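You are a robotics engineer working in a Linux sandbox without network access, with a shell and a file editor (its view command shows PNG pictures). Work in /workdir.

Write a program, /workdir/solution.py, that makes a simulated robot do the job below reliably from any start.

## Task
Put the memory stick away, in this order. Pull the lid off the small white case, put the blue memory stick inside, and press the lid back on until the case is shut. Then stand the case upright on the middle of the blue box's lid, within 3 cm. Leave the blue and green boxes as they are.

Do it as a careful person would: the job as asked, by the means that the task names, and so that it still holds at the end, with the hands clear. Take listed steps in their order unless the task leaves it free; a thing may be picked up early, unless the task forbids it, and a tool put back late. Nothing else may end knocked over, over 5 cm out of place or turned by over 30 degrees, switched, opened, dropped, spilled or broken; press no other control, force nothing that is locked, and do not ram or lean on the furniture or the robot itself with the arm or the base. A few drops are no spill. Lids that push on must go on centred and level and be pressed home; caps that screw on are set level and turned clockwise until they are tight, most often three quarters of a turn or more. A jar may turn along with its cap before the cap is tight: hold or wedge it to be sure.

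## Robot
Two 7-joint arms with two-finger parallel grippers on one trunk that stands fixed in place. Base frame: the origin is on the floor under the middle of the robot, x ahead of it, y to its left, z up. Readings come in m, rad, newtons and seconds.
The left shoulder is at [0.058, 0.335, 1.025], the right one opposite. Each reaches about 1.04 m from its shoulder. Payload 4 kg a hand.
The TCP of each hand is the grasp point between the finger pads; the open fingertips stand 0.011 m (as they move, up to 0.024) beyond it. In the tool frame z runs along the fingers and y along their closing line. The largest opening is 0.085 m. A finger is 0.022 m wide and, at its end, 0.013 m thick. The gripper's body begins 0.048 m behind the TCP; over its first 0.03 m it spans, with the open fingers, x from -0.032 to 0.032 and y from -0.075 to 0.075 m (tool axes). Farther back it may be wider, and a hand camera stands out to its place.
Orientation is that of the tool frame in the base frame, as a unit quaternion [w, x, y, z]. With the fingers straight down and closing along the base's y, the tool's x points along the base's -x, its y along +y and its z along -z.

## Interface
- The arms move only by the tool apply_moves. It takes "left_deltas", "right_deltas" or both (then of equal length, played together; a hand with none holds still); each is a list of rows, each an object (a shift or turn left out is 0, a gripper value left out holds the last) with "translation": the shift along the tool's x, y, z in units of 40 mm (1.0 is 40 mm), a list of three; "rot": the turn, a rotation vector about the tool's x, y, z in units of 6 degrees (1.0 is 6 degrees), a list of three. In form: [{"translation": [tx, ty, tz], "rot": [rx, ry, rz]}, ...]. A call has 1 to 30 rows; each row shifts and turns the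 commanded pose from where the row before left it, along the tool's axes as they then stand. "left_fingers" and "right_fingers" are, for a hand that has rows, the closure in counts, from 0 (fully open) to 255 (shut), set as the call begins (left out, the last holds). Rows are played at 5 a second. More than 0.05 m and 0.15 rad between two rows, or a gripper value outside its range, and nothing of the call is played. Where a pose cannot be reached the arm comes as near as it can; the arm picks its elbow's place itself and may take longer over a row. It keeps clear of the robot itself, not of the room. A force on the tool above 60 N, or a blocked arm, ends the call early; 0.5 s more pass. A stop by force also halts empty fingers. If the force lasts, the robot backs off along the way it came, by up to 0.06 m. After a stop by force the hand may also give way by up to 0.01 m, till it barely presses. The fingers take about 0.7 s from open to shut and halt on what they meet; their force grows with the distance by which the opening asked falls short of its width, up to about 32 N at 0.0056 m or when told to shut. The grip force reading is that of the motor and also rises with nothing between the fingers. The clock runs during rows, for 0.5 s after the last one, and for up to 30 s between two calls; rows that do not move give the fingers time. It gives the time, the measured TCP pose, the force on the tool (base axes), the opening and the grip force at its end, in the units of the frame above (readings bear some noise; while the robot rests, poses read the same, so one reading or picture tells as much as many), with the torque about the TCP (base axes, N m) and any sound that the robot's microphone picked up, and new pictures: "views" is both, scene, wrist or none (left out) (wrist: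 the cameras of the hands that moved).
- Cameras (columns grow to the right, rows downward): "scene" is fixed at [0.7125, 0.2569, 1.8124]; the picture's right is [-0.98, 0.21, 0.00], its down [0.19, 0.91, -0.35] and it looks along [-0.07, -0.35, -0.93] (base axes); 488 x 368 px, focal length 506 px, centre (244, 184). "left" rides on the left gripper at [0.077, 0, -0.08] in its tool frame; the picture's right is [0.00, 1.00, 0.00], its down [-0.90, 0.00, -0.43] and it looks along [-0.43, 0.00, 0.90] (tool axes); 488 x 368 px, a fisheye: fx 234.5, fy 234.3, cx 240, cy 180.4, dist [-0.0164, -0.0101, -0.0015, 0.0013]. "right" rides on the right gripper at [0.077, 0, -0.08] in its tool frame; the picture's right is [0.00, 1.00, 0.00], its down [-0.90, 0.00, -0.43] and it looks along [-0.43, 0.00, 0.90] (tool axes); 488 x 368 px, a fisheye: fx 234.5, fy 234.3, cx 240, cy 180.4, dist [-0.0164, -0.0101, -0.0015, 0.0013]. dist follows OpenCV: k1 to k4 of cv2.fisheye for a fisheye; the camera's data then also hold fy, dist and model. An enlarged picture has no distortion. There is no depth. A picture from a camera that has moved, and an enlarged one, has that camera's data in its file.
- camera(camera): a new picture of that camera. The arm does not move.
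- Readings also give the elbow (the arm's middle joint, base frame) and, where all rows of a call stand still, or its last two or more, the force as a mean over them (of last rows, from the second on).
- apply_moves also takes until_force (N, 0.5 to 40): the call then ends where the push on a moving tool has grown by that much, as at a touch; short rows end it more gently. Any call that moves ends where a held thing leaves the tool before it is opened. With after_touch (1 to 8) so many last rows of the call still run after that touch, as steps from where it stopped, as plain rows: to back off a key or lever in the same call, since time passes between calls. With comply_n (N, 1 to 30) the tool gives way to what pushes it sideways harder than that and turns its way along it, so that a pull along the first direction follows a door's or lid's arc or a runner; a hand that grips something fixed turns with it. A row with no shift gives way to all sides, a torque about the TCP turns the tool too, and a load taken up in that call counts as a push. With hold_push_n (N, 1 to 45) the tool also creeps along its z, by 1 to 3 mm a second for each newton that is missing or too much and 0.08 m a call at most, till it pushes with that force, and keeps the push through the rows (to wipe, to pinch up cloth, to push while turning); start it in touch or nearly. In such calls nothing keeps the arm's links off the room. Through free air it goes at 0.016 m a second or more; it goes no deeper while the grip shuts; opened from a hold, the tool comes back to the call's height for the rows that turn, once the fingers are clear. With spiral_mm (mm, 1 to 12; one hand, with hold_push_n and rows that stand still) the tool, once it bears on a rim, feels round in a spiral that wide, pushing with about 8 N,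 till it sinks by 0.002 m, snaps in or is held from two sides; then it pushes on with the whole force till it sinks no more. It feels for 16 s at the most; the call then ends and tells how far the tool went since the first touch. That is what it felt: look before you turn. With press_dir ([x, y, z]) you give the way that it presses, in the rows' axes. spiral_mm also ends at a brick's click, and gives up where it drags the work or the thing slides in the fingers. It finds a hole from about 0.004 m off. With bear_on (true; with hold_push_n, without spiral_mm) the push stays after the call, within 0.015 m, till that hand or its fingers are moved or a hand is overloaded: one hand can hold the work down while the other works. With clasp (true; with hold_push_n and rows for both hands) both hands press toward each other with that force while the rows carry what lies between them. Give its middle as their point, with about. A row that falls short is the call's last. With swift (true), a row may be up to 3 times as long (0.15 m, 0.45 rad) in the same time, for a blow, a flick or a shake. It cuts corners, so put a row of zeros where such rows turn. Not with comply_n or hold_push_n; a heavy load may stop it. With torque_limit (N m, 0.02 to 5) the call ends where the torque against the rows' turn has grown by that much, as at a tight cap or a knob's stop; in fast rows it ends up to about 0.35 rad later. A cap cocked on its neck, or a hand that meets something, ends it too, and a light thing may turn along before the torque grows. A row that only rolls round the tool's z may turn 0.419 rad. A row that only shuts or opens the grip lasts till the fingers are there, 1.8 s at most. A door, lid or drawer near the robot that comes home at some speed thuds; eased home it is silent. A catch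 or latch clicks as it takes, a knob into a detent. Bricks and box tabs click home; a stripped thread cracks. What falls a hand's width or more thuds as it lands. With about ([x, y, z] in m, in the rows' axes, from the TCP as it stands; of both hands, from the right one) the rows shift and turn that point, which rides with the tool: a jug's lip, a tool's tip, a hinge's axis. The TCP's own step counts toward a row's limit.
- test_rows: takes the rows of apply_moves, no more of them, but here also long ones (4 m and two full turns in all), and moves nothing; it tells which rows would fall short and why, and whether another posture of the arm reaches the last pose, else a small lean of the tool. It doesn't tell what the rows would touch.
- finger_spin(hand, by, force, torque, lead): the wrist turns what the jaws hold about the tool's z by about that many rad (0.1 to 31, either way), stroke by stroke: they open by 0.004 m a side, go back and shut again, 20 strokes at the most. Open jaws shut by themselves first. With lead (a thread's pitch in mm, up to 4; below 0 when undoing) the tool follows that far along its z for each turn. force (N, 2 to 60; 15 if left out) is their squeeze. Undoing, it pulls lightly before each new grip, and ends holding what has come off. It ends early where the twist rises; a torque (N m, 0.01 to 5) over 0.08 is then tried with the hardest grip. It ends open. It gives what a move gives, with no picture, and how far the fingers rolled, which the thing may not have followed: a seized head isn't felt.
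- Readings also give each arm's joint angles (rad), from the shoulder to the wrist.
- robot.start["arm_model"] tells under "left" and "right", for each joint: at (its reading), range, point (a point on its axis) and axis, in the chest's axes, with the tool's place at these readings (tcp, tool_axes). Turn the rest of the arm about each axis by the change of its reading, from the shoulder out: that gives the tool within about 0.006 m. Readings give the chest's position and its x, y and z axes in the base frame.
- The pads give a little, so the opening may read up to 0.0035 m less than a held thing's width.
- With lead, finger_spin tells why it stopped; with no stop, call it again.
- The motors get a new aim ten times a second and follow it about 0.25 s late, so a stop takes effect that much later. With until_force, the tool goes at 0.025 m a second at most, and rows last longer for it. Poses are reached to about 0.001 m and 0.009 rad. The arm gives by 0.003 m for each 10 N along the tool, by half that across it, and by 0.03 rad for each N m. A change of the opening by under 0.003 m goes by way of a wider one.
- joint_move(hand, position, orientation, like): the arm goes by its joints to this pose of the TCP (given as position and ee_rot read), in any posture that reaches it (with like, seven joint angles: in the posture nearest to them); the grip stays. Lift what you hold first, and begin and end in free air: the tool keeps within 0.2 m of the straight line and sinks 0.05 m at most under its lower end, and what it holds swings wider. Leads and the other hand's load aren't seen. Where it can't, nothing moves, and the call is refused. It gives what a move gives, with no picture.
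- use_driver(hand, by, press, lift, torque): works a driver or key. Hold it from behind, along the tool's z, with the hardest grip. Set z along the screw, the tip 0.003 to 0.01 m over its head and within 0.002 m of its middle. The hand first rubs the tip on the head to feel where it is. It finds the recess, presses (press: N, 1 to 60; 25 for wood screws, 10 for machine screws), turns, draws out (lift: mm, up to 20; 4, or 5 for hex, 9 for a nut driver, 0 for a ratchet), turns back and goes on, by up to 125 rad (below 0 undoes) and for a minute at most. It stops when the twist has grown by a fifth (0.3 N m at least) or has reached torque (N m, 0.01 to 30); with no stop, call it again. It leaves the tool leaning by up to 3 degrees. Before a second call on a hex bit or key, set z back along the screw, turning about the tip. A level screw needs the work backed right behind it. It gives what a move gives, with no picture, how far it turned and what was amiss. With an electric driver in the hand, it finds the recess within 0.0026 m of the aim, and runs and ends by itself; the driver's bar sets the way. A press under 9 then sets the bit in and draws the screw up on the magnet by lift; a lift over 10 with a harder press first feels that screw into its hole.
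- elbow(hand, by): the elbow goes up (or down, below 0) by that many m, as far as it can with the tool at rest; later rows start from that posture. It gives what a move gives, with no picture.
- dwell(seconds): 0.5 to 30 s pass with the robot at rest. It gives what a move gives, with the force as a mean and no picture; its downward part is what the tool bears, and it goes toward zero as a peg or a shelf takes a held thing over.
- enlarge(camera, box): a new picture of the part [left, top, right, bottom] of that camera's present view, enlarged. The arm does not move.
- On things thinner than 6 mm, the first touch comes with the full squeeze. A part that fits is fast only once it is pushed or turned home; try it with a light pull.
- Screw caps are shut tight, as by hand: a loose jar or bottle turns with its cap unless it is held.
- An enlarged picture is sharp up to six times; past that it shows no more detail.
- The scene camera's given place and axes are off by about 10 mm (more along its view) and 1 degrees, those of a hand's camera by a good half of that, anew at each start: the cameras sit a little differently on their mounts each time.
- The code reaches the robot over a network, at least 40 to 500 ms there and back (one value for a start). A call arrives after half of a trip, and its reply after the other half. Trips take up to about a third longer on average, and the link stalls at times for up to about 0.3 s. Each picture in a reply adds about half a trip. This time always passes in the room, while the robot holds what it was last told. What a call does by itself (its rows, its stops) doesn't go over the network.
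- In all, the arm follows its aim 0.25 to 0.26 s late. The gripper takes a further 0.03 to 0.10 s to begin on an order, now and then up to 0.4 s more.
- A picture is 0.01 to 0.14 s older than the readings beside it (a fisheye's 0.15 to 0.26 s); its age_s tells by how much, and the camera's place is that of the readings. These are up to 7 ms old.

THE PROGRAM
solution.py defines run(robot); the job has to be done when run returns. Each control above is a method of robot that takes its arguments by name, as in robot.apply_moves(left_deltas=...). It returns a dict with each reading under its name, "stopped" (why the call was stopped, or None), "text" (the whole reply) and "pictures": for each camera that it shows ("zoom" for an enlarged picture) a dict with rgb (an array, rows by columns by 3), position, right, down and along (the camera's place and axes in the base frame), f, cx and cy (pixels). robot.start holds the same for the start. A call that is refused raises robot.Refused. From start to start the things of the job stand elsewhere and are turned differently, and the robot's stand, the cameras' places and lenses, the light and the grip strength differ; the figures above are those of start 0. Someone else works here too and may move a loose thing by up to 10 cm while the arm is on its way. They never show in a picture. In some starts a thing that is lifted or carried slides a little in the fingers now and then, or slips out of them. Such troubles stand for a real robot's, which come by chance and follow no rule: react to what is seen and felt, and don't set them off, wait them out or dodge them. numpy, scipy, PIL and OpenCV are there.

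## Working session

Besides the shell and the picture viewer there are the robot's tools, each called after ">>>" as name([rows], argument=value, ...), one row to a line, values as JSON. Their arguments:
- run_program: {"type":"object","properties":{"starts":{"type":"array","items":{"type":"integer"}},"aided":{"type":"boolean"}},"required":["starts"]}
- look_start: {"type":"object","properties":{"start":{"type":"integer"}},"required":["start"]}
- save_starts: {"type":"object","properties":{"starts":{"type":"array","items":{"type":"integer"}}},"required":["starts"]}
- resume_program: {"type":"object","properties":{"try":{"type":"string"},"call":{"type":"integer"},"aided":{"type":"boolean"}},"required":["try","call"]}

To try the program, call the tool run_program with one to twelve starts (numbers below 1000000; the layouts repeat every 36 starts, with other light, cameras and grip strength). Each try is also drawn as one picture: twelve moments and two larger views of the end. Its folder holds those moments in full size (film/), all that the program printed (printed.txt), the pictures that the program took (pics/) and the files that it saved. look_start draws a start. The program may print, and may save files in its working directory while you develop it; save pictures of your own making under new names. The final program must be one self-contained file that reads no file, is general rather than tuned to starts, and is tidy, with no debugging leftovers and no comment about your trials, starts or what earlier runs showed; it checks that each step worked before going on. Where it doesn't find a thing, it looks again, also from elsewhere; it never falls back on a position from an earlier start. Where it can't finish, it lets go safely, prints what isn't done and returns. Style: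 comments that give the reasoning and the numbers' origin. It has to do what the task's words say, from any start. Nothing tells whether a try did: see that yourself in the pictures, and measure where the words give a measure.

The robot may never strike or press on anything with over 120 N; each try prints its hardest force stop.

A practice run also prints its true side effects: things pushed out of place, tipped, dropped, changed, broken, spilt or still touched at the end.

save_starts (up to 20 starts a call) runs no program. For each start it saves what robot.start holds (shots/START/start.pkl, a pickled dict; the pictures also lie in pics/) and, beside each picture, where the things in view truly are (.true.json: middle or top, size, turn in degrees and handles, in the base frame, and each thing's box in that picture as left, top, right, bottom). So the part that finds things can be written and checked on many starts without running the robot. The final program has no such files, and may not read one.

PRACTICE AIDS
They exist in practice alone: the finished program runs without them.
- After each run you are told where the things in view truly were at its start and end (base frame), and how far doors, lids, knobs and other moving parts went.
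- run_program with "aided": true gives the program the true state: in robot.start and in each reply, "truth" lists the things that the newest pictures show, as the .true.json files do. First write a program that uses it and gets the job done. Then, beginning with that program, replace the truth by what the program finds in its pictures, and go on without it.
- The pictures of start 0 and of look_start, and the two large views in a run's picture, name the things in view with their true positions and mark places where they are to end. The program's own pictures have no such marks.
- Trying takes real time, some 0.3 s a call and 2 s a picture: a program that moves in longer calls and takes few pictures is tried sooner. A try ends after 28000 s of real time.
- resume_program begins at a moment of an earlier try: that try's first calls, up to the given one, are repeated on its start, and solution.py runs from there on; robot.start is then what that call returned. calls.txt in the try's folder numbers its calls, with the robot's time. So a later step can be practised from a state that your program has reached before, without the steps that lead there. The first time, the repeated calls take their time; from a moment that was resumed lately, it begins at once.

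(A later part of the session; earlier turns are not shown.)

>>> run_program(starts=[35,0,1,4,15,17,24,27], aided=true)

```text
start 35: the program ran to its end; ended at 544 s after 408 calls; force stops 0; side effects: none; picture: runs/018_start35/film.png
truly, at the start (base frame, m): small case middle [0.675, 0.05, 0.82], turned 107.0 degrees; usb stick middle [0.575, 0.152, 0.789], turned -3.0 degrees; box lid middle [0.824, -0.084, 0.963], turned 112.0 degrees; small case lid middle [0.675, 0.05, 0.855], turned 107.0 degrees
truly, at the end (base frame, m): small case middle [0.611, -0.077, 0.82], turned 108.0 degrees; usb stick middle [0.575, 0.152, 0.789], turned -3.0 degrees; box lid middle [0.824, -0.084, 0.963], turned 112.0 degrees; small case lid middle [0.634, -0.174, 0.79], turned 108.0 degrees; stop button middle [0.875, 0.249, 0.884], slid to 0.0 (shut 0.0, open 0.006); box middle [0.824, -0.084, 0.912], turned 112.0 degrees
truly, parts that move: stop button slides from 0 (shut) to 6 (open) mm: 0 at the start, 0 to 0 on the way, 0 at the end
Setback: the stick is nowhere to be seen.
Setback: the stick is nowhere to be seen.
Setback: the stick is nowhere to be seen.
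Setback: the stick is nowhere to be seen.
Not done: put the stick into the case, shut the case, stand the case on the blue box.
544 s, cpu 74

start 0: the program ran to its end; ended at 392 s after 237 calls; force stops 0; side effects: none; picture: runs/018_start0/film.png
truly, at the start (base frame, m): small case middle [0.71, 0.156, 0.82], turned 107.0 degrees; usb stick middle [0.625, 0.15, 0.789], turned 134.0 degrees; box lid middle [0.86, 0.022, 0.963], turned 113.0 degrees; small case lid middle [0.71, 0.156, 0.855], turned 107.0 degrees
truly, at the end (base frame, m): small case middle [0.862, 0.021, 1.011], turned 119.0 degrees; usb stick middle [0.854, 0.025, 1.009], turned -69.0 degrees; box lid middle [0.86, 0.022, 0.963], turned 113.0 degrees; stop button middle [0.91, 0.355, 0.884], slid to 0.0 (shut 0.0, open 0.006); small case lid middle [0.862, 0.021, 1.046], turned 119.0 degrees
truly, parts that move: stop button slides from 0 (shut) to 6 (open) mm: 0 at the start, 0 to 0 on the way, 0 at the end
Done: the stick is in the shut case, which stands on the blue box.
389 s, cpu 38

start 1: the program ran to its end; ended at 401 s after 299 calls; force stops 0; side effects: none; picture: runs/018_start1/film.png
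truly, at the start (base frame, m): small case middle [0.675, 0.121, 0.82], turned 107.0 degrees; usb stick middle [0.484, 0.066, 0.789], turned 139.0 degrees; box lid middle [0.824, -0.014, 0.963], turned 112.0 degrees; small case lid middle [0.675, 0.121, 0.855], turned 107.0 degrees
truly, at the end (base frame, m): small case middle [0.827, -0.011, 1.011], turned 120.0 degrees; usb stick middle [0.827, -0.013, 1.009], turned 119.0 degrees; box lid middle [0.824, -0.014, 0.963], turned 113.0 degrees; stop button middle [0.875, 0.32, 0.884], slid to 0.0 (shut 0.0, open 0.006); small case lid middle [0.827, -0.011, 1.046], turned 120.0 degrees
truly, parts that move: stop button slides from 0 (shut) to 6 (open) mm: 0 at the start, 0 to 0 on the way, 0 at the end
Setback: the right arm finds no free way.
Done: the stick is in the shut case, which stands on the blue box.
400 s, cpu 42

start 4: the program ran to its end; ended at 319 s after 216 calls; force stops 0; side effects: none; picture: runs/018_start4/film.png
truly, at the start (base frame, m): small case middle [0.675, 0.121, 0.82], turned 107.0 degrees; usb stick middle [0.453, -0.049, 0.789], turned 78.0 degrees; box lid middle [0.824, -0.014, 0.963], turned 113.0 degrees
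truly, at the end (base frame, m): small case middle [0.825, -0.013, 1.011], turned 120.0 degrees; usb stick middle [0.825, -0.015, 1.009], turned 129.0 degrees; box lid middle [0.824, -0.014, 0.963], turned 112.0 degrees; stop button middle [0.875, 0.32, 0.884], slid to 0.0 (shut 0.0, open 0.006); small case lid middle [0.825, -0.013, 1.046], turned 120.0 degrees
truly, parts that move: stop button slides from 0 (shut) to 6 (open) mm: 0 at the start, 0 to 0 on the way, 0 at the end
Done: the stick is in the shut case, which stands on the blue box.
317 s, cpu 30

start 15: the program ran to its end; ended at 460 s after 290 calls; force stops 0; side effects: none; picture: runs/018_start15/film.png
truly, at the start (base frame, m): small case middle [0.64, 0.156, 0.82], turned 107.0 degrees; usb stick middle [0.652, -0.059, 0.789], turned -80.0 degrees; box lid middle [0.789, 0.022, 0.963], turned 112.0 degrees; box middle [0.789, 0.022, 0.912], turned 112.0 degrees; small case lid middle [0.64, 0.156, 0.855], turned 107.0 degrees
truly, at the end (base frame, m): small case middle [0.79, 0.024, 1.011], turned 120.0 degrees; box lid middle [0.789, 0.022, 0.963], turned 112.0 degrees; stop button middle [0.839, 0.355, 0.884], slid to 0.0 (shut 0.0, open 0.006); small case lid middle [0.79, 0.024, 1.046], turned 119.0 degrees; stop button box middle [0.852, 0.389, 0.827], turned 69.0 degrees
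truly, parts that move: stop button slides from 0 (shut) to 6 (open) mm: 0 at the start, 0 to 0 on the way, 0 at the end
Setback: the stick met the rim.
Done: the stick is in the shut case, which stands on the blue box.
456 s, cpu 43

start 17: the program ran to its end; ended at 363 s after 238 calls; force stops 0; side effects: none; picture: runs/018_start17/film.png
truly, at the start (base frame, m): small case middle [0.71, 0.085, 0.82], turned 107.0 degrees; usb stick middle [0.754, -0.144, 0.789], turned -51.0 degrees; box lid middle [0.86, -0.049, 0.963], turned 112.0 degrees; small case lid middle [0.71, 0.085, 0.855], turned 107.0 degrees
truly, at the end (base frame, m): small case middle [0.611, -0.001, 0.82], turned 108.0 degrees; usb stick middle [0.754, -0.144, 0.789], turned -51.0 degrees; box lid middle [0.86, -0.049, 0.963], turned 112.0 degrees; small case lid middle [0.634, -0.099, 0.79], turned 108.0 degrees; stop button middle [0.91, 0.284, 0.884], slid to 0.0 (shut 0.0, open 0.006)
truly, parts that move: stop button slides from 0 (shut) to 6 (open) mm: 0 at the start, 0 to 0 on the way, 0 at the end
Setback: no hand can take the stick where it has to go.
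Setback: no hand can take the stick where it has to go.
Setback: no hand can take the stick where it has to go.
Setback: no hand can take the stick where it has to go.
Not done: put the stick into the case, shut the case, stand the case on the blue box.
363 s, cpu 290

start 24: the program ran to its end; ended at 331 s after 226 calls; force stops 0; side effects: none; picture: runs/018_start24/film.png
truly, at the start (base frame, m): small case middle [0.64, 0.085, 0.82], turned 107.0 degrees; usb stick middle [0.581, 0.132, 0.789], turned 52.0 degrees; box lid middle [0.789, -0.049, 0.963], turned 112.0 degrees; small case lid middle [0.64, 0.085, 0.855], turned 107.0 degrees; box middle [0.789, -0.049, 0.912], turned 112.0 degrees
truly, at the end (base frame, m): small case middle [0.789, -0.048, 1.011], turned 120.0 degrees; usb stick middle [0.789, -0.045, 1.009], turned -59.0 degrees; box lid middle [0.789, -0.049, 0.963], turned 113.0 degrees; small case lid middle [0.789, -0.048, 1.046], turned 120.0 degrees; stop button middle [0.839, 0.284, 0.884], slid to 0.0 (shut 0.0, open 0.006); stop button box middle [0.852, 0.318, 0.827], turned 69.0 degrees; box middle [0.789, -0.049, 0.912], turned 113.0 degrees
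truly, parts that move: stop button slides from 0 (shut) to 6 (open) mm: 0 at the start, 0 to 0 on the way, 0 at the end
Done: the stick is in the shut case, which stands on the blue box.
330 s, cpu 31

start 27: the program ran to its end; ended at 488 s after 264 calls; force stops 0; side effects: none; picture: runs/018_start27/film.png
truly, at the start (base frame, m): small case middle [0.675, 0.121, 0.82], turned 107.0 degrees; usb stick middle [0.634, 0.23, 0.789], turned -142.0 degrees; box lid middle [0.824, -0.014, 0.963], turned 112.0 degrees
truly, at the end (base frame, m): small case middle [0.827, -0.016, 1.011], turned 120.0 degrees; usb stick middle [0.821, -0.01, 1.009], turned -52.0 degrees; box lid middle [0.824, -0.014, 0.963], turned 112.0 degrees; stop button middle [0.875, 0.32, 0.884], slid to 0.0 (shut 0.0, open 0.006); small case lid middle [0.827, -0.016, 1.046], turned 120.0 degrees
truly, parts that move: stop button slides from 0 (shut) to 6 (open) mm: 0 at the start, 0 to 0 on the way, 0 at the end
Done: the stick is in the shut case, which stands on the blue box.
483 s, cpu 35
```

```bash
cd /workdir && ls && wc -l src/*.py && cat build.sh && cat src/a_head.py src/b_geom.py
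```

```text
build.sh
dev
pics
runs
shots
solution.py
src
start0
   19 src/a_head.py
  152 src/b_geom.py
  503 src/c_eyes.py
  151 src/d_arm.py
  328 src/e_hands.py
  229 src/f_job.py
 1382 total
#!/bin/sh
# ./build.sh [extra files appended for development]
cd /workdir && cat src/a_head.py src/b_geom.py src/c_eyes.py src/d_arm.py src/e_hands.py src/f_job.py "$@" > solution.py && python -c "import ast;ast.parse(open('/workdir/solution.py').read())"
"""Put the memory stick into the white case, shut the case and stand it on the blue box.

The left hand holds the case from the side, on the table, at a spot that both arms reach.
The right hand pulls the lid off and lays it down, lowers the stick in, and presses the lid
back on. The left hand then stands the case on the blue box. Every grasp follows a fresh
look, and every step is checked by sight, touch or sound.

Lengths are in metres, angles in radians, forces in newtons. A pose is a 4x4 matrix in the
base frame.
"""
import collections
import functools
import itertools

import cv2
import numpy as np
from scipy.linalg import block_diag
from scipy.spatial.transform import Rotation


# ---------------------------------------------------------------------------- the things
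# A thing's frame has its origin in the middle of its underside, x along its length (for the
# stick: toward the plug) and z up. Sizes are those of the things themselves.
SIZE = {'shut case': (0.058, 0.041, 0.075),
        'open case': (0.048, 0.034, 0.071),
        'lid': (0.058, 0.041, 0.010),
        'stick': (0.058, 0.018, 0.009),         # 44 mm of blue body and 14 mm of plug
        'blue box': (0.122, 0.152, 0.112),
        'green box': (0.165, 0.160, 0.079),
        'button': (0.200, 0.200, 0.110)}        # room for the stop button's box at any turn
LID_SEAT = SIZE['shut case'][2] - SIZE['lid'][2]


class Setback(Exception):
    """A step did not work; the job looks at everything anew and goes on from there."""


# ---------------------------------------------------------------------------- poses
UP = np.array([0.0, 0.0, 1.0])
inverse = np.linalg.inv


def pose(position=(0, 0, 0), turn=(0, 0, 0)):
    """The pose with that position and that rotation vector."""
    T = np.eye(4)
    T[:3, :3] = cv2.Rodrigues(np.array(turn, float))[0]
    T[:3, 3] = position
    return T


def standing(position, yaw):
    return pose(position, yaw * UP)


def pointing(position, azimuth, pitch=np.pi / 2):
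    """A tool pose with the fingers `pitch` below level and the camera toward `azimuth`."""
    return standing(position, azimuth) @ pose(turn=(0, np.pi / 2 - pitch, 0)).T @ pose(turn=(np.pi, 0, 0))


def moved(T, shift):
    return pose(shift) @ T


def backed(T, by):
    return T @ pose((0, 0, -by))


def placed(T, points):
    return np.asarray(points) @ T[:3, :3].T + T[:3, 3]


def turn_of(T):
    return Rotation.from_matrix(T[:3, :3]).as_rotvec()


def bearing(vector):
    return np.arctan2(vector[1], vector[0])


def wrapped(angle):
    return (angle + np.pi) % (2 * np.pi) - np.pi


def distance(A, B):
    return np.linalg.norm(A[:3, 3] - B[:3, 3])


def angle(A, B):
    return np.linalg.norm(turn_of(inverse(A) @ B))


def upright(T):
    return T[2, 2] > np.cos(np.radians(12))


def between(A, B, step, turn):
    """Poses from A (left out) to B, at most `step` and `turn` apart."""
    rotation = turn_of(inverse(A) @ B)
    count = max(1, int(np.ceil(max(distance(A, B) / step, np.linalg.norm(rotation) / turn))))
    return [moved(A @ pose(turn=rotation * s), (B[:3, 3] - A[:3, 3]) * s)
            for s in np.arange(1, count + 1) / count]


def divided(start, path, step, turn):
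    return [T for A, B in zip([start] + path, path) for T in between(A, B, step, turn)]


# ---------------------------------------------------------------------------- clearance
def fingertip(opening):
    """How far the tips stand beyond the TCP: on their 57 mm links, 11 mm open to 24 mm shut."""
    return 0.024 - 0.057 + np.sqrt(0.057 ** 2 - (opening / 2 - 0.005) ** 2)


def hand_boxes(opening):
    """The hand as boxes (low corner, high corner) in the tool frame; the two pads come first.

    Pads and palm follow the data sheet; the rest is measured on the hand.
    """
    tip, half = fingertip(opening), opening / 2
    pads = [((-0.011, half, tip - 0.040), (0.011, half + 0.013, tip)),
            ((-0.011, -half - 0.013, tip - 0.040), (0.011, -half, tip))]
    return np.array(pads + [
        ((-0.014, -half - 0.033, tip - 0.066), (0.014, -half, tip - 0.040)),    # knuckles
        ((-0.014, half, tip - 0.066), (0.014, half + 0.033, tip - 0.040)),
        ((-0.020, -half - 0.012, -0.070), (0.020, half + 0.012, tip - 0.052)),  # inner links
        ((-0.014, -0.075, -0.095), (0.014, 0.075, -0.040)),                     # outer links
        ((-0.032, -0.040, -0.090), (0.032, 0.040, -0.048)),                     # palm
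        ((-0.053, -0.053, -0.180), (0.053, 0.053, -0.080)),                     # housing
        ((-0.048, -0.048, -0.350), (0.048, 0.048, -0.180)),                     # wrist
        ((0.030, -0.016, -0.110), (0.092, 0.016, -0.072)),                      # camera
        ((0.040, -0.046, -0.175), (0.070, 0.046, -0.140))])                     # sensor bar


def thing_box(name):
    x, y, z = SIZE[name]
    return np.array([(-x / 2, -y / 2, 0), (x / 2, y / 2, z)])


def middle(name, T):
    return placed(T, SIZE[name][2] / 2 * UP)


def top(name, T):
    return placed(T, SIZE[name][2] * UP)


def skin(box, spacing=0.014):
    """Points all over a box's faces."""
    axes = [np.linspace(a, b, int(np.ceil((b - a) / spacing)) + 1) for a, b in zip(*box)]
    grid = np.stack(np.meshgrid(*axes), -1).reshape(-1, 3)
    return grid[((grid == box[0]) | (grid == box[1])).any(axis=1)]


@functools.lru_cache(maxsize=None)
def hand_skin(opening_mm):
    """Points on the hand, and how many of the first belong to the pads."""
    parts = [skin(box) for box in hand_boxes(opening_mm / 1000)]
    return np.vstack(parts), len(parts[0]) + len(parts[1])


def gap(points, obstacles):
    """The least distance from the points to any (pose, box); below 0 inside one."""
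    least = 1.0
    for T, (low, high) in obstacles:
        outside = np.abs((points - T[:3, 3]) @ T[:3, :3] - (low + high) / 2) - (high - low) / 2
        near = outside[outside.max(axis=1) < least]
        if len(near):
            lengths = np.linalg.norm(np.maximum(near, 0), axis=1) + np.minimum(near.max(axis=1), 0)
            least = min(least, lengths.min())
    return least
```

```bash
cd /workdir && cat src/c_eyes.py
```

```text
# ---------------------------------------------------------------------------- seeing
def rings(*sections, power=5, x=0.0):
    """Points round a rounded rectangle (a superellipse) for each (length, width, height) in mm."""
    turn = np.linspace(0, 2 * np.pi, 48, endpoint=False)
    unit = np.column_stack([np.cos(turn), np.sin(turn)])
    unit /= np.linalg.norm(unit, power, axis=1, keepdims=True)
    return np.vstack([np.column_stack([unit * (length / 2, width / 2) + (x, 0), np.full(48, z)])
                      for length, width, z in sections]) / 1000


def corners(box):
    return np.array(list(itertools.product(*box.T)))


# What draws a thing's outline, as measured in close pictures: convex parts, the foremost
# first; -1 marks a hollow. Of the stick it is the blue body.
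LID_SHAPE = rings((54.7, 38.5, 0.3), (55.7, 39.5, 1.3), (55.7, 39.5, 8.3), (54.9, 38.7, 9.2))
BODY_SHAPE = rings((44, 31, 0), (47.8, 33.8, 3), (47, 33.3, 65))
STICK_SHAPE = rings((40.4, 13.5, 0), (43.8, 17, 2), (43.8, 17, 7), (40.4, 13.5, 9), power=10, x=-6.5)
SHAPES = {'lid': [(LID_SHAPE, 1)],
          'shut case': [(LID_SHAPE + (LID_SEAT + 0.0003) * UP, 1), (BODY_SHAPE, 1)],
          'open case': [(rings((44.1, 31.2, 71.3)), -1),
                        (rings((48.4, 34.3, 64.5), (48.4, 34.3, 71.3)), 1), (BODY_SHAPE, 1)],
          'stick': [(STICK_SHAPE, 1)],
          'blue box': [(corners(thing_box('blue box') + [[0.0009], [-0.0007]]), 1)],    # blunt edges
          'green box': [(corners(thing_box('green box') + [[0.0009], [-0.0007]]), 1)]}
PLUG = skin(np.array([(0.019, -0.004, 0.003), (0.027, 0.004, 0.006)]), 0.002)
WHITE = ('shut case', 'open case', 'lid')

# How a thing can rest on a level surface, its usual way first. The shut case lies on its
# lid's edge, which stands out 3.5 mm on the long and 5 mm on the short sides.
QUARTER = np.pi / 2
RESTS = {'shut case': [pose(), pose(0.017 * UP, (QUARTER - 0.054, 0, 0)),
                       pose(0.024 * UP, (0, QUARTER - 0.077, 0)), pose(0.075 * UP, (np.pi, 0, 0))],
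         'open case': [pose(), pose(0.017 * UP, (QUARTER, 0, 0)), pose(0.024 * UP, (0, QUARTER, 0))],
         'stick': [pose(), pose(0.009 * UP, (QUARTER, 0, 0)),
                   pose(0.029 * UP, (0, -QUARTER, 0)), pose(0.029 * UP, (0, QUARTER, 0))],
         'lid': [pose()], 'blue box': [pose()], 'green box': [pose()]}

# Colours are (yellowness, greenness): logarithms of channel ratios, 0 for the white case.
# The wood lies this far from white in any light, and so serves as the white balance.
WOOD = np.array([0.34, -0.05])
CAMERAS = ('scene', 'left', 'right')
AHEAD = np.array([0.6, 0.05, 0.78])         # where a table stands that both arms can work on
ARMS_LENGTH = 1.05                          # things farther from the robot are none of its job

# How far a pose may differ from its guess, along and about the base's axes or, for a thing
# between the pads, the tool's: there it can slide along x and z and turn about y.
BOUND, FREE = 1e-4, 1.0
RESTING = (FREE, FREE, BOUND, BOUND, BOUND, FREE)
HELD = (0.006, 0.002, 0.003, 0.01, 0.1, 0.02)
SURE = 0.72                                 # this much of an outline must lie on edges

Sighting = collections.namedtuple('Sighting', 'view points planes sure support pose')
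UNSEEN = Sighting(None, None, None, 0.0, 0.0, None)


def ramp(x, zero, one):
    return np.clip((x - zero) / (one - zero), 0, 1)


def tints(rgb):
    """Each pixel's colour, and the logarithm of its brightness."""
    smooth = cv2.GaussianBlur(rgb.astype(np.float32), (0, 0), 0.8)
    red, green, blue = np.log(smooth + 4).transpose(2, 0, 1)
    return np.dstack([(red + green) / 2 - blue, green - red]), green


def stated_pose(picture):
    T = pose(picture['position'])
    T[:3, :3] = np.column_stack([picture['right'], picture['down'], picture['along']])
    return T


def half_turn(name):
    """The half turn that leaves a thing's outline as it is."""
    return pose(2 * SHAPES[name][-1][0].mean(axis=0) * (1, 1, 0), np.pi * UP)


class View:
    """A picture without distortion, and for each thing how much each pixel looks like it."""

    def __init__(self, picture, camera, cast):
        self.index = 6 * CAMERAS.index(camera)
        self.stated = stated_pose(picture)
        self.f, self.centre = picture['f'], np.array([picture['cx'], picture['cy']])
        tint, bright = tints(picture['rgb'])
        yellow, green = (tint - np.float32(cast)).transpose(2, 0, 1)
        wood = (abs(yellow - WOOD[0]) < 0.14) & (abs(green - WOOD[1]) < 0.1)
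        bright = bright - (np.median(bright[wood]) if wood.mean() > 0.02 else np.log(110))
        grey = ramp(yellow, 0.3, 0.12) * ramp(yellow, -0.4, -0.2) * ramp(abs(green), 0.3, 0.15)
        # Against the wood the fingers' brightness is about -0.7 and the lid's 0.45.
        self.like = dict.fromkeys(WHITE, grey * ramp(bright, -0.6, 0.5))
        # The stick's colour is about (-0.6, 0.3), the blue box's (-0.6, 0), the green's (0.4, 0.7).
        blue, hue = ramp(yellow, -0.1, -0.45), green / np.maximum(-yellow, 0.1)
        self.like['stick'] = blue * ramp(hue, 0.2, 0.35) * ramp(hue, 1.3, 0.8)
        self.like['blue box'] = blue * ramp(hue, 0.35, 0.2)
        self.like['green box'] = ramp(green, 0.15, 0.5) * ramp(yellow, -0.1, 0.1)
        self.like['button'] = ramp(green, -0.4, -0.7)
        self.like['wood'] = np.float32(wood & (bright > -0.6))
        self.like['metal'] = ramp(abs(yellow - WOOD[0]), 0.03, 0.3)
        # The hands and the blue box may stand in front of a thing.
        self.like['cover'] = np.float32((grey > 0.5) & (bright < -0.3) | (self.like['blue box'] > 0.5))

    def frame(self, belief):
        """The camera's pose, corrected for how it sits on its mount."""
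        return self.stated @ pose(*belief[self.index:self.index + 6].reshape(2, 3))

    def pixels(self, points):
        return self.centre + self.f * points[..., :2] / np.maximum(points[..., 2:], 0.01)

    def rays(self, pixels):
        return np.insert((pixels - self.centre) / self.f, 2, 1, axis=-1)

    def sample(self, name, pixels):
        values = cv2.remap(self.like[name], np.float32(pixels).reshape(1, -1, 2), None,
                           cv2.INTER_LINEAR, borderMode=cv2.BORDER_REPLICATE)
        return values.reshape(pixels.shape[:-1])

    def blobs(self, name):
        """The patches of a thing's colour as (mask, centre, area), the largest first."""
        mask = cv2.morphologyEx(np.uint8(self.like[name] > 0.33), cv2.MORPH_OPEN, np.ones((2, 2)))
        count, labels, stats, centres = cv2.connectedComponentsWithStats(mask)
        order = sorted(range(1, count), key=lambda k: -stats[k, cv2.CC_STAT_AREA])
        return [(labels == k, centres[k], float(stats[k, cv2.CC_STAT_AREA])) for k in order[:25]]

    def outline(self, name, T):
        """The points on the outline of a thing at T (camera frame), and the outward normals.

        The third result marks the points that have another part of the thing behind them.
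        """
        found, solids = [], 0
        hulls = [cv2.convexHull(np.float32(self.pixels(placed(T, part)))) for part, sign in SHAPES[name] if sign > 0]
        for part, sign in SHAPES[name]:
            if sign < 0 and inverse(T)[2, 3] < part[0, 2] + 0.02:
                continue                    # a hollow shows only from its open side
            pixels = np.float32(self.pixels(placed(T, part)))
            a = cv2.convexHull(pixels, returnPoints=False)[:, 0]
            b = np.roll(a, -1)
            lengths = np.linalg.norm(pixels[b] - pixels[a], axis=1)
            run = np.interp(np.arange(0.5, 60) / 60 * lengths.sum(),
                            np.append(0, lengths.cumsum()), np.arange(len(a) + 1))
            k, share = run.astype(int), run[:, None] % 1
            points = part[a[k]] * (1 - share) + part[b[k]] * share
            normals = sign * (pixels[b[k]] - pixels[a[k]])[:, ::-1] * (1, -1) / lengths[k, None]
            within = np.array([[cv2.pointPolygonTest(hull, p.tolist(), False) >= 0 for hull in hulls]
                               for p in self.pixels(placed(T, points))])
            behind = within[:, solids + (sign > 0):].any(axis=1)
            found.append(np.column_stack([points, normals, behind])[~within[:, :solids].any(axis=1)])
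            solids += sign > 0
        found = np.vstack(found)
        return found[:, :3], found[:, 3:5], found[:, 5] > 0

    def edges(self, name, T, reach):
        """Seek the thing's edge up to `reach` metres to each side of its outline.

        Returns the outline's points that have one, the planes from the camera through these
        edges, the share of the outline that has its edge close by, and these edges' strength.
        Edges need not show where something covers them, or where white lies on white.
        """
        points, normals, inner = self.outline(name, T)
        pixels = self.pixels(placed(T, points))
        span = int(np.clip(reach * self.f / T[2, 3], 3, 60))
        offsets = np.arange(-span - 3, span + 4)
        profile = self.sample(name, pixels[:, None] + offsets[:, None] * normals[:, None])
        fall, offsets = profile[:, :-4] - profile[:, 4:], offsets[2:-2]
        best = 1 + np.argmax((fall * (1 - 0.5 * abs(offsets) / span))[:, 1:-1], axis=1)
        before, peak, after = (fall[np.arange(len(best)), best + i] for i in (-1, 0, 1))
        vertex = (after - before) / np.maximum(4 * peak - 2 * before - 2 * after, 1e-6)
        offset = offsets[best] + np.clip(vertex, -1, 1)
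        tangents = np.insert(normals[:, ::-1] * (1, -1), 2, 0, axis=1)
        planes = np.cross(self.rays(pixels + offset[:, None] * normals), tangents)
        planes /= np.linalg.norm(planes, axis=1, keepdims=True)

        shown = ((pixels > 2) & (pixels < np.array(self.like[name].shape[::-1]) - 3)).all(axis=1)
        inside = pixels - 3 * normals
        bare = shown & ~inner & (self.sample('cover', inside) - self.sample(name, inside) < 0.5)
        seen = shown & (peak > 0.07)
        close = seen & (abs(offset) < span / 2 + 0.5)
        sure = close.sum() / max((close | bare).sum(), 0.6 * (~inner).sum())
        return points[seen], planes[seen], sure, np.minimum(peak[close], 0.3).sum()

    def overlay(self, name, T, worth):
        """Slide the thing's silhouette over a map at quarter size to where it covers the most.

        Returns what it covers there, and the shift in full pixels.
        """
        parts = [self.pixels(placed(T, part)) / 4 for part, sign in SHAPES[name] if sign > 0]
        low, high = np.floor(np.vstack(parts).min(axis=0)), np.ceil(np.vstack(parts).max(axis=0))
        if (high - low).max() > 200:
            return -np.inf, np.zeros(2)
        silhouette = np.zeros((high - low + 1).astype(int)[::-1], np.float32)
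        for part in parts:
            cv2.fillConvexPoly(silhouette, cv2.convexHull(np.int32(16 * (part - low))), 1, shift=4)
        rows, columns = silhouette.shape
        covered = cv2.matchTemplate(np.pad(worth, ((rows,), (columns,))), silhouette, cv2.TM_CCORR)
        _, most, _, place = cv2.minMaxLoc(covered)
        return most, 4 * (place - low - (columns, rows)) + 1.5


class Eyes:
    """Finds the things, and learns on the way how the cameras sit and how high the table is."""

    def __init__(self, robot, arms):
        self.robot, self.arms = robot, arms
        self.first = robot.start['pictures']
        self.mounts = {side: inverse(arm.pose) @ stated_pose(self.first[side]) for side, arm in arms.items()}
        self.casts = {}
        self.at = {}                        # where the things are that no hand carries
        self.table_outline = None
        # Six corrections for each camera, in its own frame, then the table's height. The
        # cameras' spreads are the data sheet's, the largest along the view.
        self.belief = np.append(np.zeros(18), AHEAD[2])
        scene, hand = [0.008, 0.008, 0.015] + [0.012] * 3, [0.004, 0.004, 0.008] + [0.008] * 3
        self.certainty = np.diag(np.array(scene + hand + hand + [0.03]) ** -2)

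    # ---- pictures
    def picture(self, camera, point, radius):
        """An enlarged picture of what lies round a point, or None if that is out of view."""
        lens = self.first[camera]
        C = stated_pose(lens) if camera == 'scene' else self.arms[camera].pose @ self.mounts[camera]
        x, y, z = placed(inverse(C), point)
        off_axis = np.arctan2(np.hypot(x, y), z)
        # The fisheyes are near enough to equidistant for choosing a part of the picture.
        spread = lens['f'] * (np.tan(off_axis) if camera == 'scene' else off_axis)
        centre = (lens['cx'], lens['cy']) + spread * np.array([x, y]) / max(np.hypot(x, y), 1e-9)
        size = np.array(lens['rgb'].shape[1::-1])
        half = np.clip(lens['f'] * np.arctan(radius / np.linalg.norm((x, y, z))), 30, size[1] / 2)
        if off_axis > np.radians(62) or (abs(centre - size / 2) > size / 2 + half / 2).any():
            return None
        centre = np.clip(centre, half, size - half)
        box = np.append(centre - half, centre + half).astype(int).tolist()
        return self.robot.enlarge(camera=camera, box=box)['pictures']['zoom']

    def view(self, camera, point, radius):
        if camera not in self.casts and not self.balance(camera):
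            return None
        picture = self.picture(camera, point, radius)
        return picture and View(picture, camera, self.casts[camera])

    def balance(self, camera):
        """Take a camera's colour cast from the wood: brighter than floor and hands, not white."""
        picture = self.picture(camera, AHEAD, 0.15)
        if picture:
            tint, bright = tints(picture['rgb'])
            usable = picture['rgb'].max(axis=2) < 250
            low, high = np.percentile(bright[usable], (60, 90))
            self.casts[camera] = np.median(tint[usable & (bright >= low) & (bright <= high)], axis=0) - WOOD
        return bool(picture)

    # ---- the table
    @property
    def table(self):
        return self.belief[18]

    def touched_table(self, height):
        """A touch tells the table's height to 0.3 mm, and through that something of the cameras."""
        self.certainty[18, 18] += 0.0003 ** -2
        change = np.linalg.inv(self.certainty)[18] * (height - self.table) / 0.0003 ** 2
        self.adopt(self.belief + change)

    def adopt(self, belief):
        for name, T in self.at.items():
            self.at[name] = moved(T, (belief[18] - self.table) * UP)
        self.belief = belief

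    def hit(self, view, pixels, height):
        """Where the rays through the pixels come down to that height."""
        C = view.frame(self.belief)
        rays = view.rays(pixels) @ C[:3, :3].T
        return C[:3, 3] + rays * (height - C[2, 3]) / np.minimum(rays[..., 2:], -1e-3)

    def find_table(self):
        """The table's outline is the hull of the wood, since things on it only make holes."""
        view = View(self.robot.camera(camera='scene')['pictures']['scene'], 'scene', self.casts['scene'])
        wood = view.blobs('wood')[0][0]
        hull = cv2.convexHull(cv2.findNonZero(np.uint8(wood)))[:, 0]
        self.table_outline = np.float32(self.hit(view, hull, self.table)[:, :2])

    def find_button(self):
        """The red stop button, 0.1 m above the table, is only something to keep clear of."""
        for camera in CAMERAS:
            view = self.view(camera, middle('blue box', self.at['blue box']), 0.6)
            for _, centre, area in view.blobs('button') if view else []:
                place = self.hit(view, centre, self.table + 0.1) - 0.1 * UP
                if np.hypot(*place[:2]) < ARMS_LENGTH and area * (distance(view.stated, pose(place)) / view.f) ** 2 > 0.02 ** 2:
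                    self.at['button'] = pose(place)
                    return

    def inland(self, point):
        """How far inside the table's edge a point lies."""
        return cv2.pointPolygonTest(self.table_outline, (float(point[0]), float(point[1])), True)

    def level(self, name, view, pixel):
        """The height of what a thing seen at that pixel rests on."""
        if name == 'blue box':
            return self.table + SIZE['green box'][2]
        if name != 'green box' and 'blue box' in self.at:
            box = self.at['blue box']
            height = top('blue box', box)[2]
            spot = placed(inverse(box), self.hit(view, pixel, height + SIZE[name][2] / 2))
            if view.stated[2, 3] > height + 0.05 and (abs(spot) < thing_box('blue box')[1] + 0.01)[:2].all():
                return height
        return self.table

    # ---- fitting outlines
    def solve(self, sightings, T, guess, spread, blurs, doubt=1.0, axes=np.eye(3)):
        """From T, find the pose and the corrections that best put the outlines on their edges.

        An edge is good to 0.3 mm and half a pixel. Errors along an outline go together, so
        its 60 points count as 10 only, and all of it may look swollen or shrunk by that much.
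        Cauchy weights disarm edges that stray by more than the blur. With little `doubt` the
        cameras and the outline's size are taken as they are.
        """
        freedom = np.kron(np.eye(2), axes) / spread
        prior = block_diag(self.certainty / doubt, freedom @ freedom.T)
        rests = spread == RESTING           # then the thing rises and sinks with the table
        x = np.concatenate([np.zeros(19), (T - guess)[:3, 3], turn_of(T @ inverse(guess))])
        for blur in blurs:
            certainty, slope = prior.copy(), prior @ x
            for view, points, planes, *_ in sightings:
                C = view.frame(self.belief + x[:19])
                seen = placed(inverse(C) @ T, points)
                error = (seen * planes).sum(axis=1)
                normals = planes @ C[:3, :3].T
                J = np.zeros((len(points), 25))
                J[:, view.index:view.index + 6] = -np.hstack([planes, np.cross(seen, planes)])
                J[:, 18] = rests * normals[:, 2]
                J[:, 19:] = np.hstack([normals, np.cross(points @ T[:3, :3].T, normals)])
                noise = 0.0003 + 0.5 * distance(C, T) / view.f
                weight = 10 / 60 / noise ** 2 / (1 + (error / (noise + blur)) ** 2)
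                W = np.diag(weight) - np.outer(weight, weight) / (weight.sum() + noise ** -2 / doubt)
                certainty += J.T @ W @ J
                slope += J.T @ W @ error
            x -= np.linalg.solve(certainty, slope)
            T = moved(guess, x[19:22] + rests * x[18] * UP)
            T[:3, :3] = pose(turn=x[22:])[:3, :3] @ T[:3, :3]
        return T, self.belief + x[:19], certainty

    def align(self, view, name, T, guess, spread=RESTING, axes=np.eye(3)):
        """Draw the outline of the thing at T onto its edges, from 6 mm off down to 1.5 mm."""
        C, rests = view.frame(self.belief), spread == RESTING
        if rests:                           # the table's height and the cameras may still be off
            spread = (FREE, FREE, 0.01, BOUND, BOUND, FREE)
        scale = max(1, SIZE[name][0] / 0.07)        # the boxes are less true to their shape
        for reach in scale * np.array([0.006, 0.005, 0.003, 0.002, 0.0015]):
            found = (view,) + view.edges(name, inverse(C) @ T, reach)
            T = self.solve([found], T, guess, spread, [reach / 3 - 0.0005] * 3, 1e-4, axes)[0]
        if name == 'stick' and rests and abs(T[2, 0]) < 0.5:
            T = max((T, T @ half_turn(name)), key=lambda S: self.plug_shows(view, S))
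        points, planes, sure, support = view.edges(name, inverse(C) @ T, reach)
        if rests:
            ray, rise = middle(name, T) - C[:3, 3], T[2, 3] - guess[2, 3]
            T = moved(T, ray * rise / max(-ray[2], 0.02))
            sure *= abs(rise) < 0.02 + 0.02 * np.linalg.norm(ray)
        return Sighting(view, points, planes, sure, support, T)

    def plug_shows(self, view, T):
        """The stick's blue body looks the same from both ends; the plug is where no wood shows."""
        return view.sample('metal', view.pixels(placed(inverse(view.frame(self.belief)) @ T, PLUG))).mean()

    def fit(self, view, name, blob):
        """Try each way of resting and each turn on a patch of colour; refine the best of them.

        The thing is also tried nearer and farther, as the cameras may be 0.015 m off that way.
        """
        mask, centre = blob
        worth = np.where(mask, 1, np.maximum(view.like['cover'], view.like[name] > 0.33) - 1)
        worth = cv2.resize(np.float32(worth), None, fx=0.25, fy=0.25, interpolation=cv2.INTER_AREA)
        to_camera, level = inverse(view.frame(self.belief)), self.level(name, view, centre)
        guesses = []
        for rest in RESTS[name]:
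            trials = []
            yaws = np.radians(np.arange(0, 180 if upright(rest) else 360, 12))
            for yaw, rise in itertools.product(yaws, (0, -0.012, 0.012)):
                T = standing((level + rise) * UP, yaw) @ rest
                inner = placed(T, SHAPES[name][-1][0].mean(axis=0))
                covered, shift = view.overlay(name, to_camera @ moved(T, self.hit(view, centre, inner[2]) - inner), worth)
                trials.append((covered, moved(T, self.hit(view, centre + shift, inner[2]) - inner), rise))
            guesses += sorted(trials, key=lambda trial: -trial[0])[:3]
        # A guess has to account for half of the patch, and nearly for as much as the best does.
        needed = max(0.5 * mask.sum() / 16, 0.8 * max(guess[0] for guess in guesses))
        fits = [self.align(view, name, T, moved(T, -rise * UP)) for covered, T, rise in guesses if covered >= needed]
        return max(fits, default=UNSEEN, key=lambda s: s.sure + 0.1 * (
            upright(s.pose) + (name == 'stick' and self.plug_shows(view, s.pose))))

    # ---- looking
    def patches(self, view, name):
        """The patches of colour that could be the thing, by size and place: (place, blob)."""
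        x, y, z = SIZE[name]
        ground = np.maximum.reduce([view.like[kind] for kind in ('wood', 'blue box', 'green box')])
        for mask, centre, area in view.blobs(name):
            place = self.hit(view, centre, self.level(name, view, centre) + z / 2)
            area *= (placed(inverse(view.stated), place)[2] / view.f) ** 2
            if name in WHITE and 'button' in self.at and distance(pose(place), self.at['button']) < 0.11:
                continue                    # the button's box is light grey
            if np.hypot(*place[:2]) < ARMS_LENGTH and 0.06 < area / (x * y + x * z) < 2.5:
                border = cv2.dilate(np.uint8(mask), np.ones((15, 15))) > mask
                if ground[border].mean() > 0.1:
                    yield place, (mask, centre)

    def around(self, name, camera, point):
        return self.view(camera, point, 0.045 + 0.6 * max(SIZE[name]))

    def recognise(self, view, name, near):
        """The thing, if one of the two patches nearest to a point is it and nothing else white."""
        for place, blob in sorted(self.patches(view, name), key=lambda p: np.linalg.norm(p[0] - near))[:2]:
            found = self.fit(view, name, blob) if np.linalg.norm(place - near) < 0.12 else UNSEEN
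            rivals = [other for other in WHITE if name in WHITE and other != name]
            if found.sure > SURE and all(self.fit(view, other, blob).sure < found.sure + 0.05 for other in rivals):
                return found
        return None

    def check(self, name, camera, T):
        """Look for a resting thing where it should be."""
        view = self.around(name, camera, middle(name, T))
        if not view:
            return None
        found = self.align(view, name, T, T)
        # In a hand's shadow the edges are faint; fewer will do to confirm that nothing changed.
        unchanged = distance(found.pose, T) < 0.003 and angle(found.pose, T) < 0.05
        if found.sure > (SURE - 0.1 if unchanged else SURE + 0.1):
            return found
        return self.recognise(view, name, middle(name, T))

    def search(self, name, camera, near):
        """Look for a resting thing all over the table, nearest to a point first."""
        view = self.view(camera, near * (1, 1, 0) + self.table * UP, 0.4)
        places = [place for place, _ in self.patches(view, name)] if view else []
        for place in sorted(places, key=lambda place: np.linalg.norm(place - near))[:4]:
            view = self.around(name, camera, place)
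            found = view and self.recognise(view, name, place)
            if found:
                return found
        return None

    def merge(self, name, sightings):
        """A resting thing's pose from several sightings, the closest one leading.

        Their differences tell how the cameras sit, if the thing's outline is true enough.
        """
        lead = max(sightings, key=lambda s: s.sure * s.view.f / distance(s.view.stated, s.pose))
        agreeing = []
        for s in sightings:
            if s.pose[:3, 0] @ lead.pose[:3, 0] < -0.5:
                s = s._replace(points=placed(half_turn(name), s.points), pose=s.pose @ half_turn(name))
            if distance(s.pose, lead.pose) < 0.06 and angle(s.pose, lead.pose) < 0.2:
                agreeing.append(s)
        T, belief, C = self.solve(agreeing, lead.pose, lead.pose, RESTING, (0.03, 0.01, 0.003, 0.001, 0, 0))
        change = belief - self.belief
        if change @ self.certainty @ change > 6 ** 2:      # no camera is that far off: the thing moved
            T, belief, C = self.solve([lead], lead.pose, lead.pose, RESTING, (0.003, 0.001, 0, 0))
        elif len(agreeing) > 1 and name in WHITE + ('blue box',):
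            self.certainty = C[:19, :19] - C[:19, 19:] @ np.linalg.solve(C[19:, 19:], C[19:, :19])
            self.adopt(belief)
        return moved(T, (self.table - belief[18]) * UP)

    def locate(self, name, cameras, every=False):
        """Find a resting thing anew, with the first camera that shows it or with every one."""
        known, sightings = self.at.get(name), []
        for camera in cameras:
            guess = sightings[0].pose if sightings else known
            found = guess is not None and self.check(name, camera, guess)
            if not found and not sightings:
                found = self.search(name, camera, AHEAD if guess is None else middle(name, guess))
            if found:
                sightings.append(found)
                if not every:
                    break
        if not sightings:
            return None
        T = self.merge(name, sightings)
        if known is not None and name != 'stick' and angle(T @ half_turn(name), known) < angle(T, known):
            T = T @ half_turn(name)         # the same pose, told as it was before
        self.at[name] = T
        return T

    def glimpse(self, name, camera, T):
        """Measure a thing in that camera's hand, where it may have slid from T. None if unseen."""
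        view, tool = self.around(name, camera, middle(name, T)), self.arms[camera].pose
        if not view:
            return None
        # One camera tells depth and tilt poorly, so T stands unless another pose fits clearly better.
        kept = Sighting(view, *view.edges(name, inverse(view.frame(self.belief)) @ T, 0.0015), T)
        slides = [(0, 0, 0)] + [sign * slide for slide in np.diag([0.008, 0.008, 0.25]) for sign in (1, -1)]
        fits = [self.align(view, name, tool @ pose((x, 0, z), (0, turn, 0)) @ inverse(tool) @ T, T, HELD, tool[:3, :3])
                for x, z, turn in slides]
        weights = [1.25, 1.1] + [1] * 6
        best = ([kept] + fits)[np.argmax([w * s.support for w, s in zip(weights, [kept] + fits)])]
        return best if best is kept or best.sure > SURE else None

    def stick_inside(self, camera):
        """Whether blue as large as a quarter of the stick's end shows within the open case's rim."""
        found = self.check('open case', camera, self.at['open case'])
        if not found:
            raise Setback('the inside of the case is not to be seen')
        view, hollow = found.view, SHAPES['open case'][0][0]
        seen = placed(inverse(view.frame(self.belief)) @ found.pose, hollow)
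        rim = cv2.fillConvexPoly(np.zeros_like(view.like['stick']), np.int32(view.pixels(seen)), 1)
        area = (rim * view.like['stick']).sum() * (seen[:, 2].mean() / view.f) ** 2
        return area > SIZE['stick'][1] * SIZE['stick'][2] / 4
```

```bash
cd /workdir && cat src/d_arm.py
```

```text
# ---------------------------------------------------------------------------- the arms
ROW_SHIFT, ROW_TURN = 0.040, np.radians(6)  # the units of a row
WIDE_OPEN = 0.085
WRIST_TO_TCP = 0.310                        # from the arm model: joint 6 to the TCP
ARM_SPAN = (0.29, 0.715)                    # shoulder to wrist: links of 0.42 and 0.31 m, elbow bent
TWIST_LIMIT = np.radians(160)               # joint 7 ends at 175 degrees


class Arm:
    """One arm: what it last read, what it was last told, and what it holds."""

    def __init__(self, robot, side):
        self.robot, self.side = robot, side
        self.inward = -1 if side == 'left' else 1       # the sense of y, and of a turn, toward the other arm
        self.shoulder = np.array([0.058, -0.335 * self.inward, 1.025])
        # At rest the hand is high up at its own side, with its camera on the table's middle.
        # Any nearer, the elbow would stand right over the shoulder, where joints 1 and 3 spin.
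        self.home = pointing((0.56, -0.34 * self.inward, 1.15), np.radians(50 * self.inward), np.radians(45))
        self.home_joints = None
        self.grip = None                    # how the fingers hold a thing, if they do
        self.load = None                    # that thing's name, once it is lifted
        self.heard = ''
        self.read(robot.start)
        self.aim = self.pose                # rows count from the commanded pose

    def read(self, reply):
        w, x, y, z = reply[self.side + '_ee_rot']
        self.pose = pose(reply[self.side + '_position'], Rotation.from_quat([x, y, z, w]).as_rotvec())
        self.opening = reply[self.side + '_opening']
        self.elbow = np.array(reply[self.side + '_elbow'])
        self.joints = np.array(reply[self.side + '_joint angles'])
        self.heard += ' '.join(line for line in reply['text'].splitlines() if line.startswith('heard'))

    @staticmethod
    def rows(start, poses):
        steps = [inverse(A) @ B for A, B in zip([start] + poses, poses)]
        return [{'translation': (S[:3, 3] / ROW_SHIFT).tolist(), 'rot': (turn_of(S) / ROW_TURN).tolist()}
                for S in steps]

    def play(self, poses, opening=None, **options):
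        """Play one row per pose. Returns why the arm stopped early, or None."""
        if opening is not None:
            options[self.side + '_fingers'] = int(round(255 * max(0, 1 - opening / WIDE_OPEN)))
        for first in range(0, len(poses), 30):
            part = poses[first:first + 30]
            reply = self.robot.apply_moves(**{self.side + '_deltas': self.rows(self.aim, part)}, **options)
            self.read(reply)
            self.aim = part[-1]
            stop = reply['stopped'] or ('out of reach' if 'out of reach' in reply['text'] else None)
            if stop:
                self.wait()
                self.aim = self.pose
                return stop
        return None

    def wait(self, seconds=0.5):
        self.read(self.robot.dwell(seconds=seconds))

    def follow(self, path, step=0.035, **options):
        """Go along the poses in free air and come to rest; a stop is a setback."""
        poses = divided(self.aim, path, step, min(0.13, 5 * step))
        stop = self.play(poses + poses[-1:] * 2, **options)
        if stop:
            raise Setback(f'the {self.side} arm stopped: {stop}')

    def feel(self, target, force, step=0.001):
        """Creep toward the target until the push grows by `force`. Tells whether it did."""
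        stop = self.play(divided(self.aim, [target], step, 0.02) + [target], until_force=force)
        if stop and 'as much as was asked' not in stop:
            raise Setback(f'the {self.side} arm stopped: {stop}')
        return bool(stop)

    def toward(self, T):
        """The aim that brings the tool to T nearby, allowing for how far it now misses its aim."""
        return T @ inverse(self.pose) @ self.aim

    def fingers(self, opening):
        self.play([self.aim] * 2, opening)

    def raise_elbow(self):
        """The elbow drifts from move to move, and the range of the hand's twist with it."""
        self.read(self.robot.elbow(hand=self.side, by=0.4))

    def wound_up(self):
        """Whether the shoulder or the wrist has gone through its straight posture and turned over."""
        return self.joints[1] < 0 or abs(self.joints[4]) > np.radians(110)

    def unwind(self):
        """Go home by the joints, into the posture that the arm first had there."""
        x, y, z, w = Rotation.from_matrix(self.home[:3, :3]).as_quat()
        self.read(self.robot.joint_move(hand=self.side, position=self.home[:3, 3].tolist(),
                                        orientation=[w, x, y, z], like=self.home_joints.tolist()))
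        self.aim = self.home

    def can_follow(self, path):
        rows = self.rows(self.aim, path)
        return 'fall short' not in self.robot.test_rows(**{self.side + '_deltas': rows})['text']

    def angles(self, T):
        """Split a tool pose into a twist about the vertical and a lean from straight down.

        The twist counts from the way the arm reaches. It is what joint 7 has to turn, so a
        path along which it changes evenly never crosses that joint's end.
        """
        axis = np.cross(-UP, T[:3, 2])
        lean = axis / max(np.linalg.norm(axis), 1e-9) * np.arccos(np.clip(-T[2, 2], -1, 1))
        azimuth = bearing((pose(turn=-lean) @ T)[:3, 0])
        outward = bearing(T[:3, 3] - self.shoulder)
        twist = wrapped(azimuth - outward)
        return twist, outward + twist, placed(standing((0, 0, 0), -azimuth), lean)

    def spare_reach(self, T):
        """How far inside the arm's span the pose lies; below 0 if it is out of reach."""
        span = np.linalg.norm(placed(T, (0, 0, -WRIST_TO_TCP)) - self.shoulder)
        if abs(self.angles(T)[0]) > TWIST_LIMIT:
            return -1.0
        return min(span - ARM_SPAN[0], ARM_SPAN[1] - span)

    def strain(self, T):
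        """Level fingers come easily only if they point inward; else the elbow has to cross over."""
        return 1.5 * np.hypot(*T[:2, 2]) * max(0, 0.3 - self.inward * self.angles(T)[0])

    def routes(self, goal):
        """Paths to the goal, the lowest first, so that a thing that slips does not fall far."""
        start = self.aim
        (_, azimuth0, lean0), (_, azimuth1, lean1) = self.angles(start), self.angles(goal)

        def at(position, twisted, leaned):
            T = standing(position, azimuth0 + twisted * (azimuth1 - azimuth0))
            return T @ pose(turn=lean0 + leaned * (lean1 - lean0)) @ pose(turn=(np.pi, 0, 0))

        s = np.linspace(0, 1, 13)
        early, late = np.minimum(2 * s, 1), np.maximum(2 * s - 1, 0)
        # Twisting sweeps least room while the fingers point down.
        twist, lean = (early, late) if np.linalg.norm(lean0) < np.linalg.norm(lean1) else (late, early)
        timings = [(s, s, s), (s, twist, lean), (late, early, early), (early, late, late)]
        lower = min(start[2, 3], goal[2, 3])
        for rise, timing in itertools.product((0, 0.02, 0.04, 0.07, 0.1, 0.14, 0.18, 0.22, 0.26, 0.3), timings):
            a, b = (np.append(T[:2, 3], max(T[2, 3], lower + rise)) for T in (start, goal))
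            path = [at(a + gone * (b - a), twisted, leaned) for gone, twisted, leaned in zip(*timing)]
            yield path[:1] + path + path[-1:] + [goal]      # a pause keeps the corners from being cut

    def boxes(self):
        """The hand and the forearm as obstacles for the other arm."""
        wrist = placed(self.pose, (0, 0, -WRIST_TO_TCP))
        along = self.elbow - wrist
        forearm = pointing(wrist, bearing(along), -np.arcsin(along[2] / np.linalg.norm(along)))
        return [(self.pose, box) for box in hand_boxes(self.opening)] + [
            (forearm, np.array([(-0.05, -0.05, 0), (0.05, 0.05, np.linalg.norm(along))]))]
```

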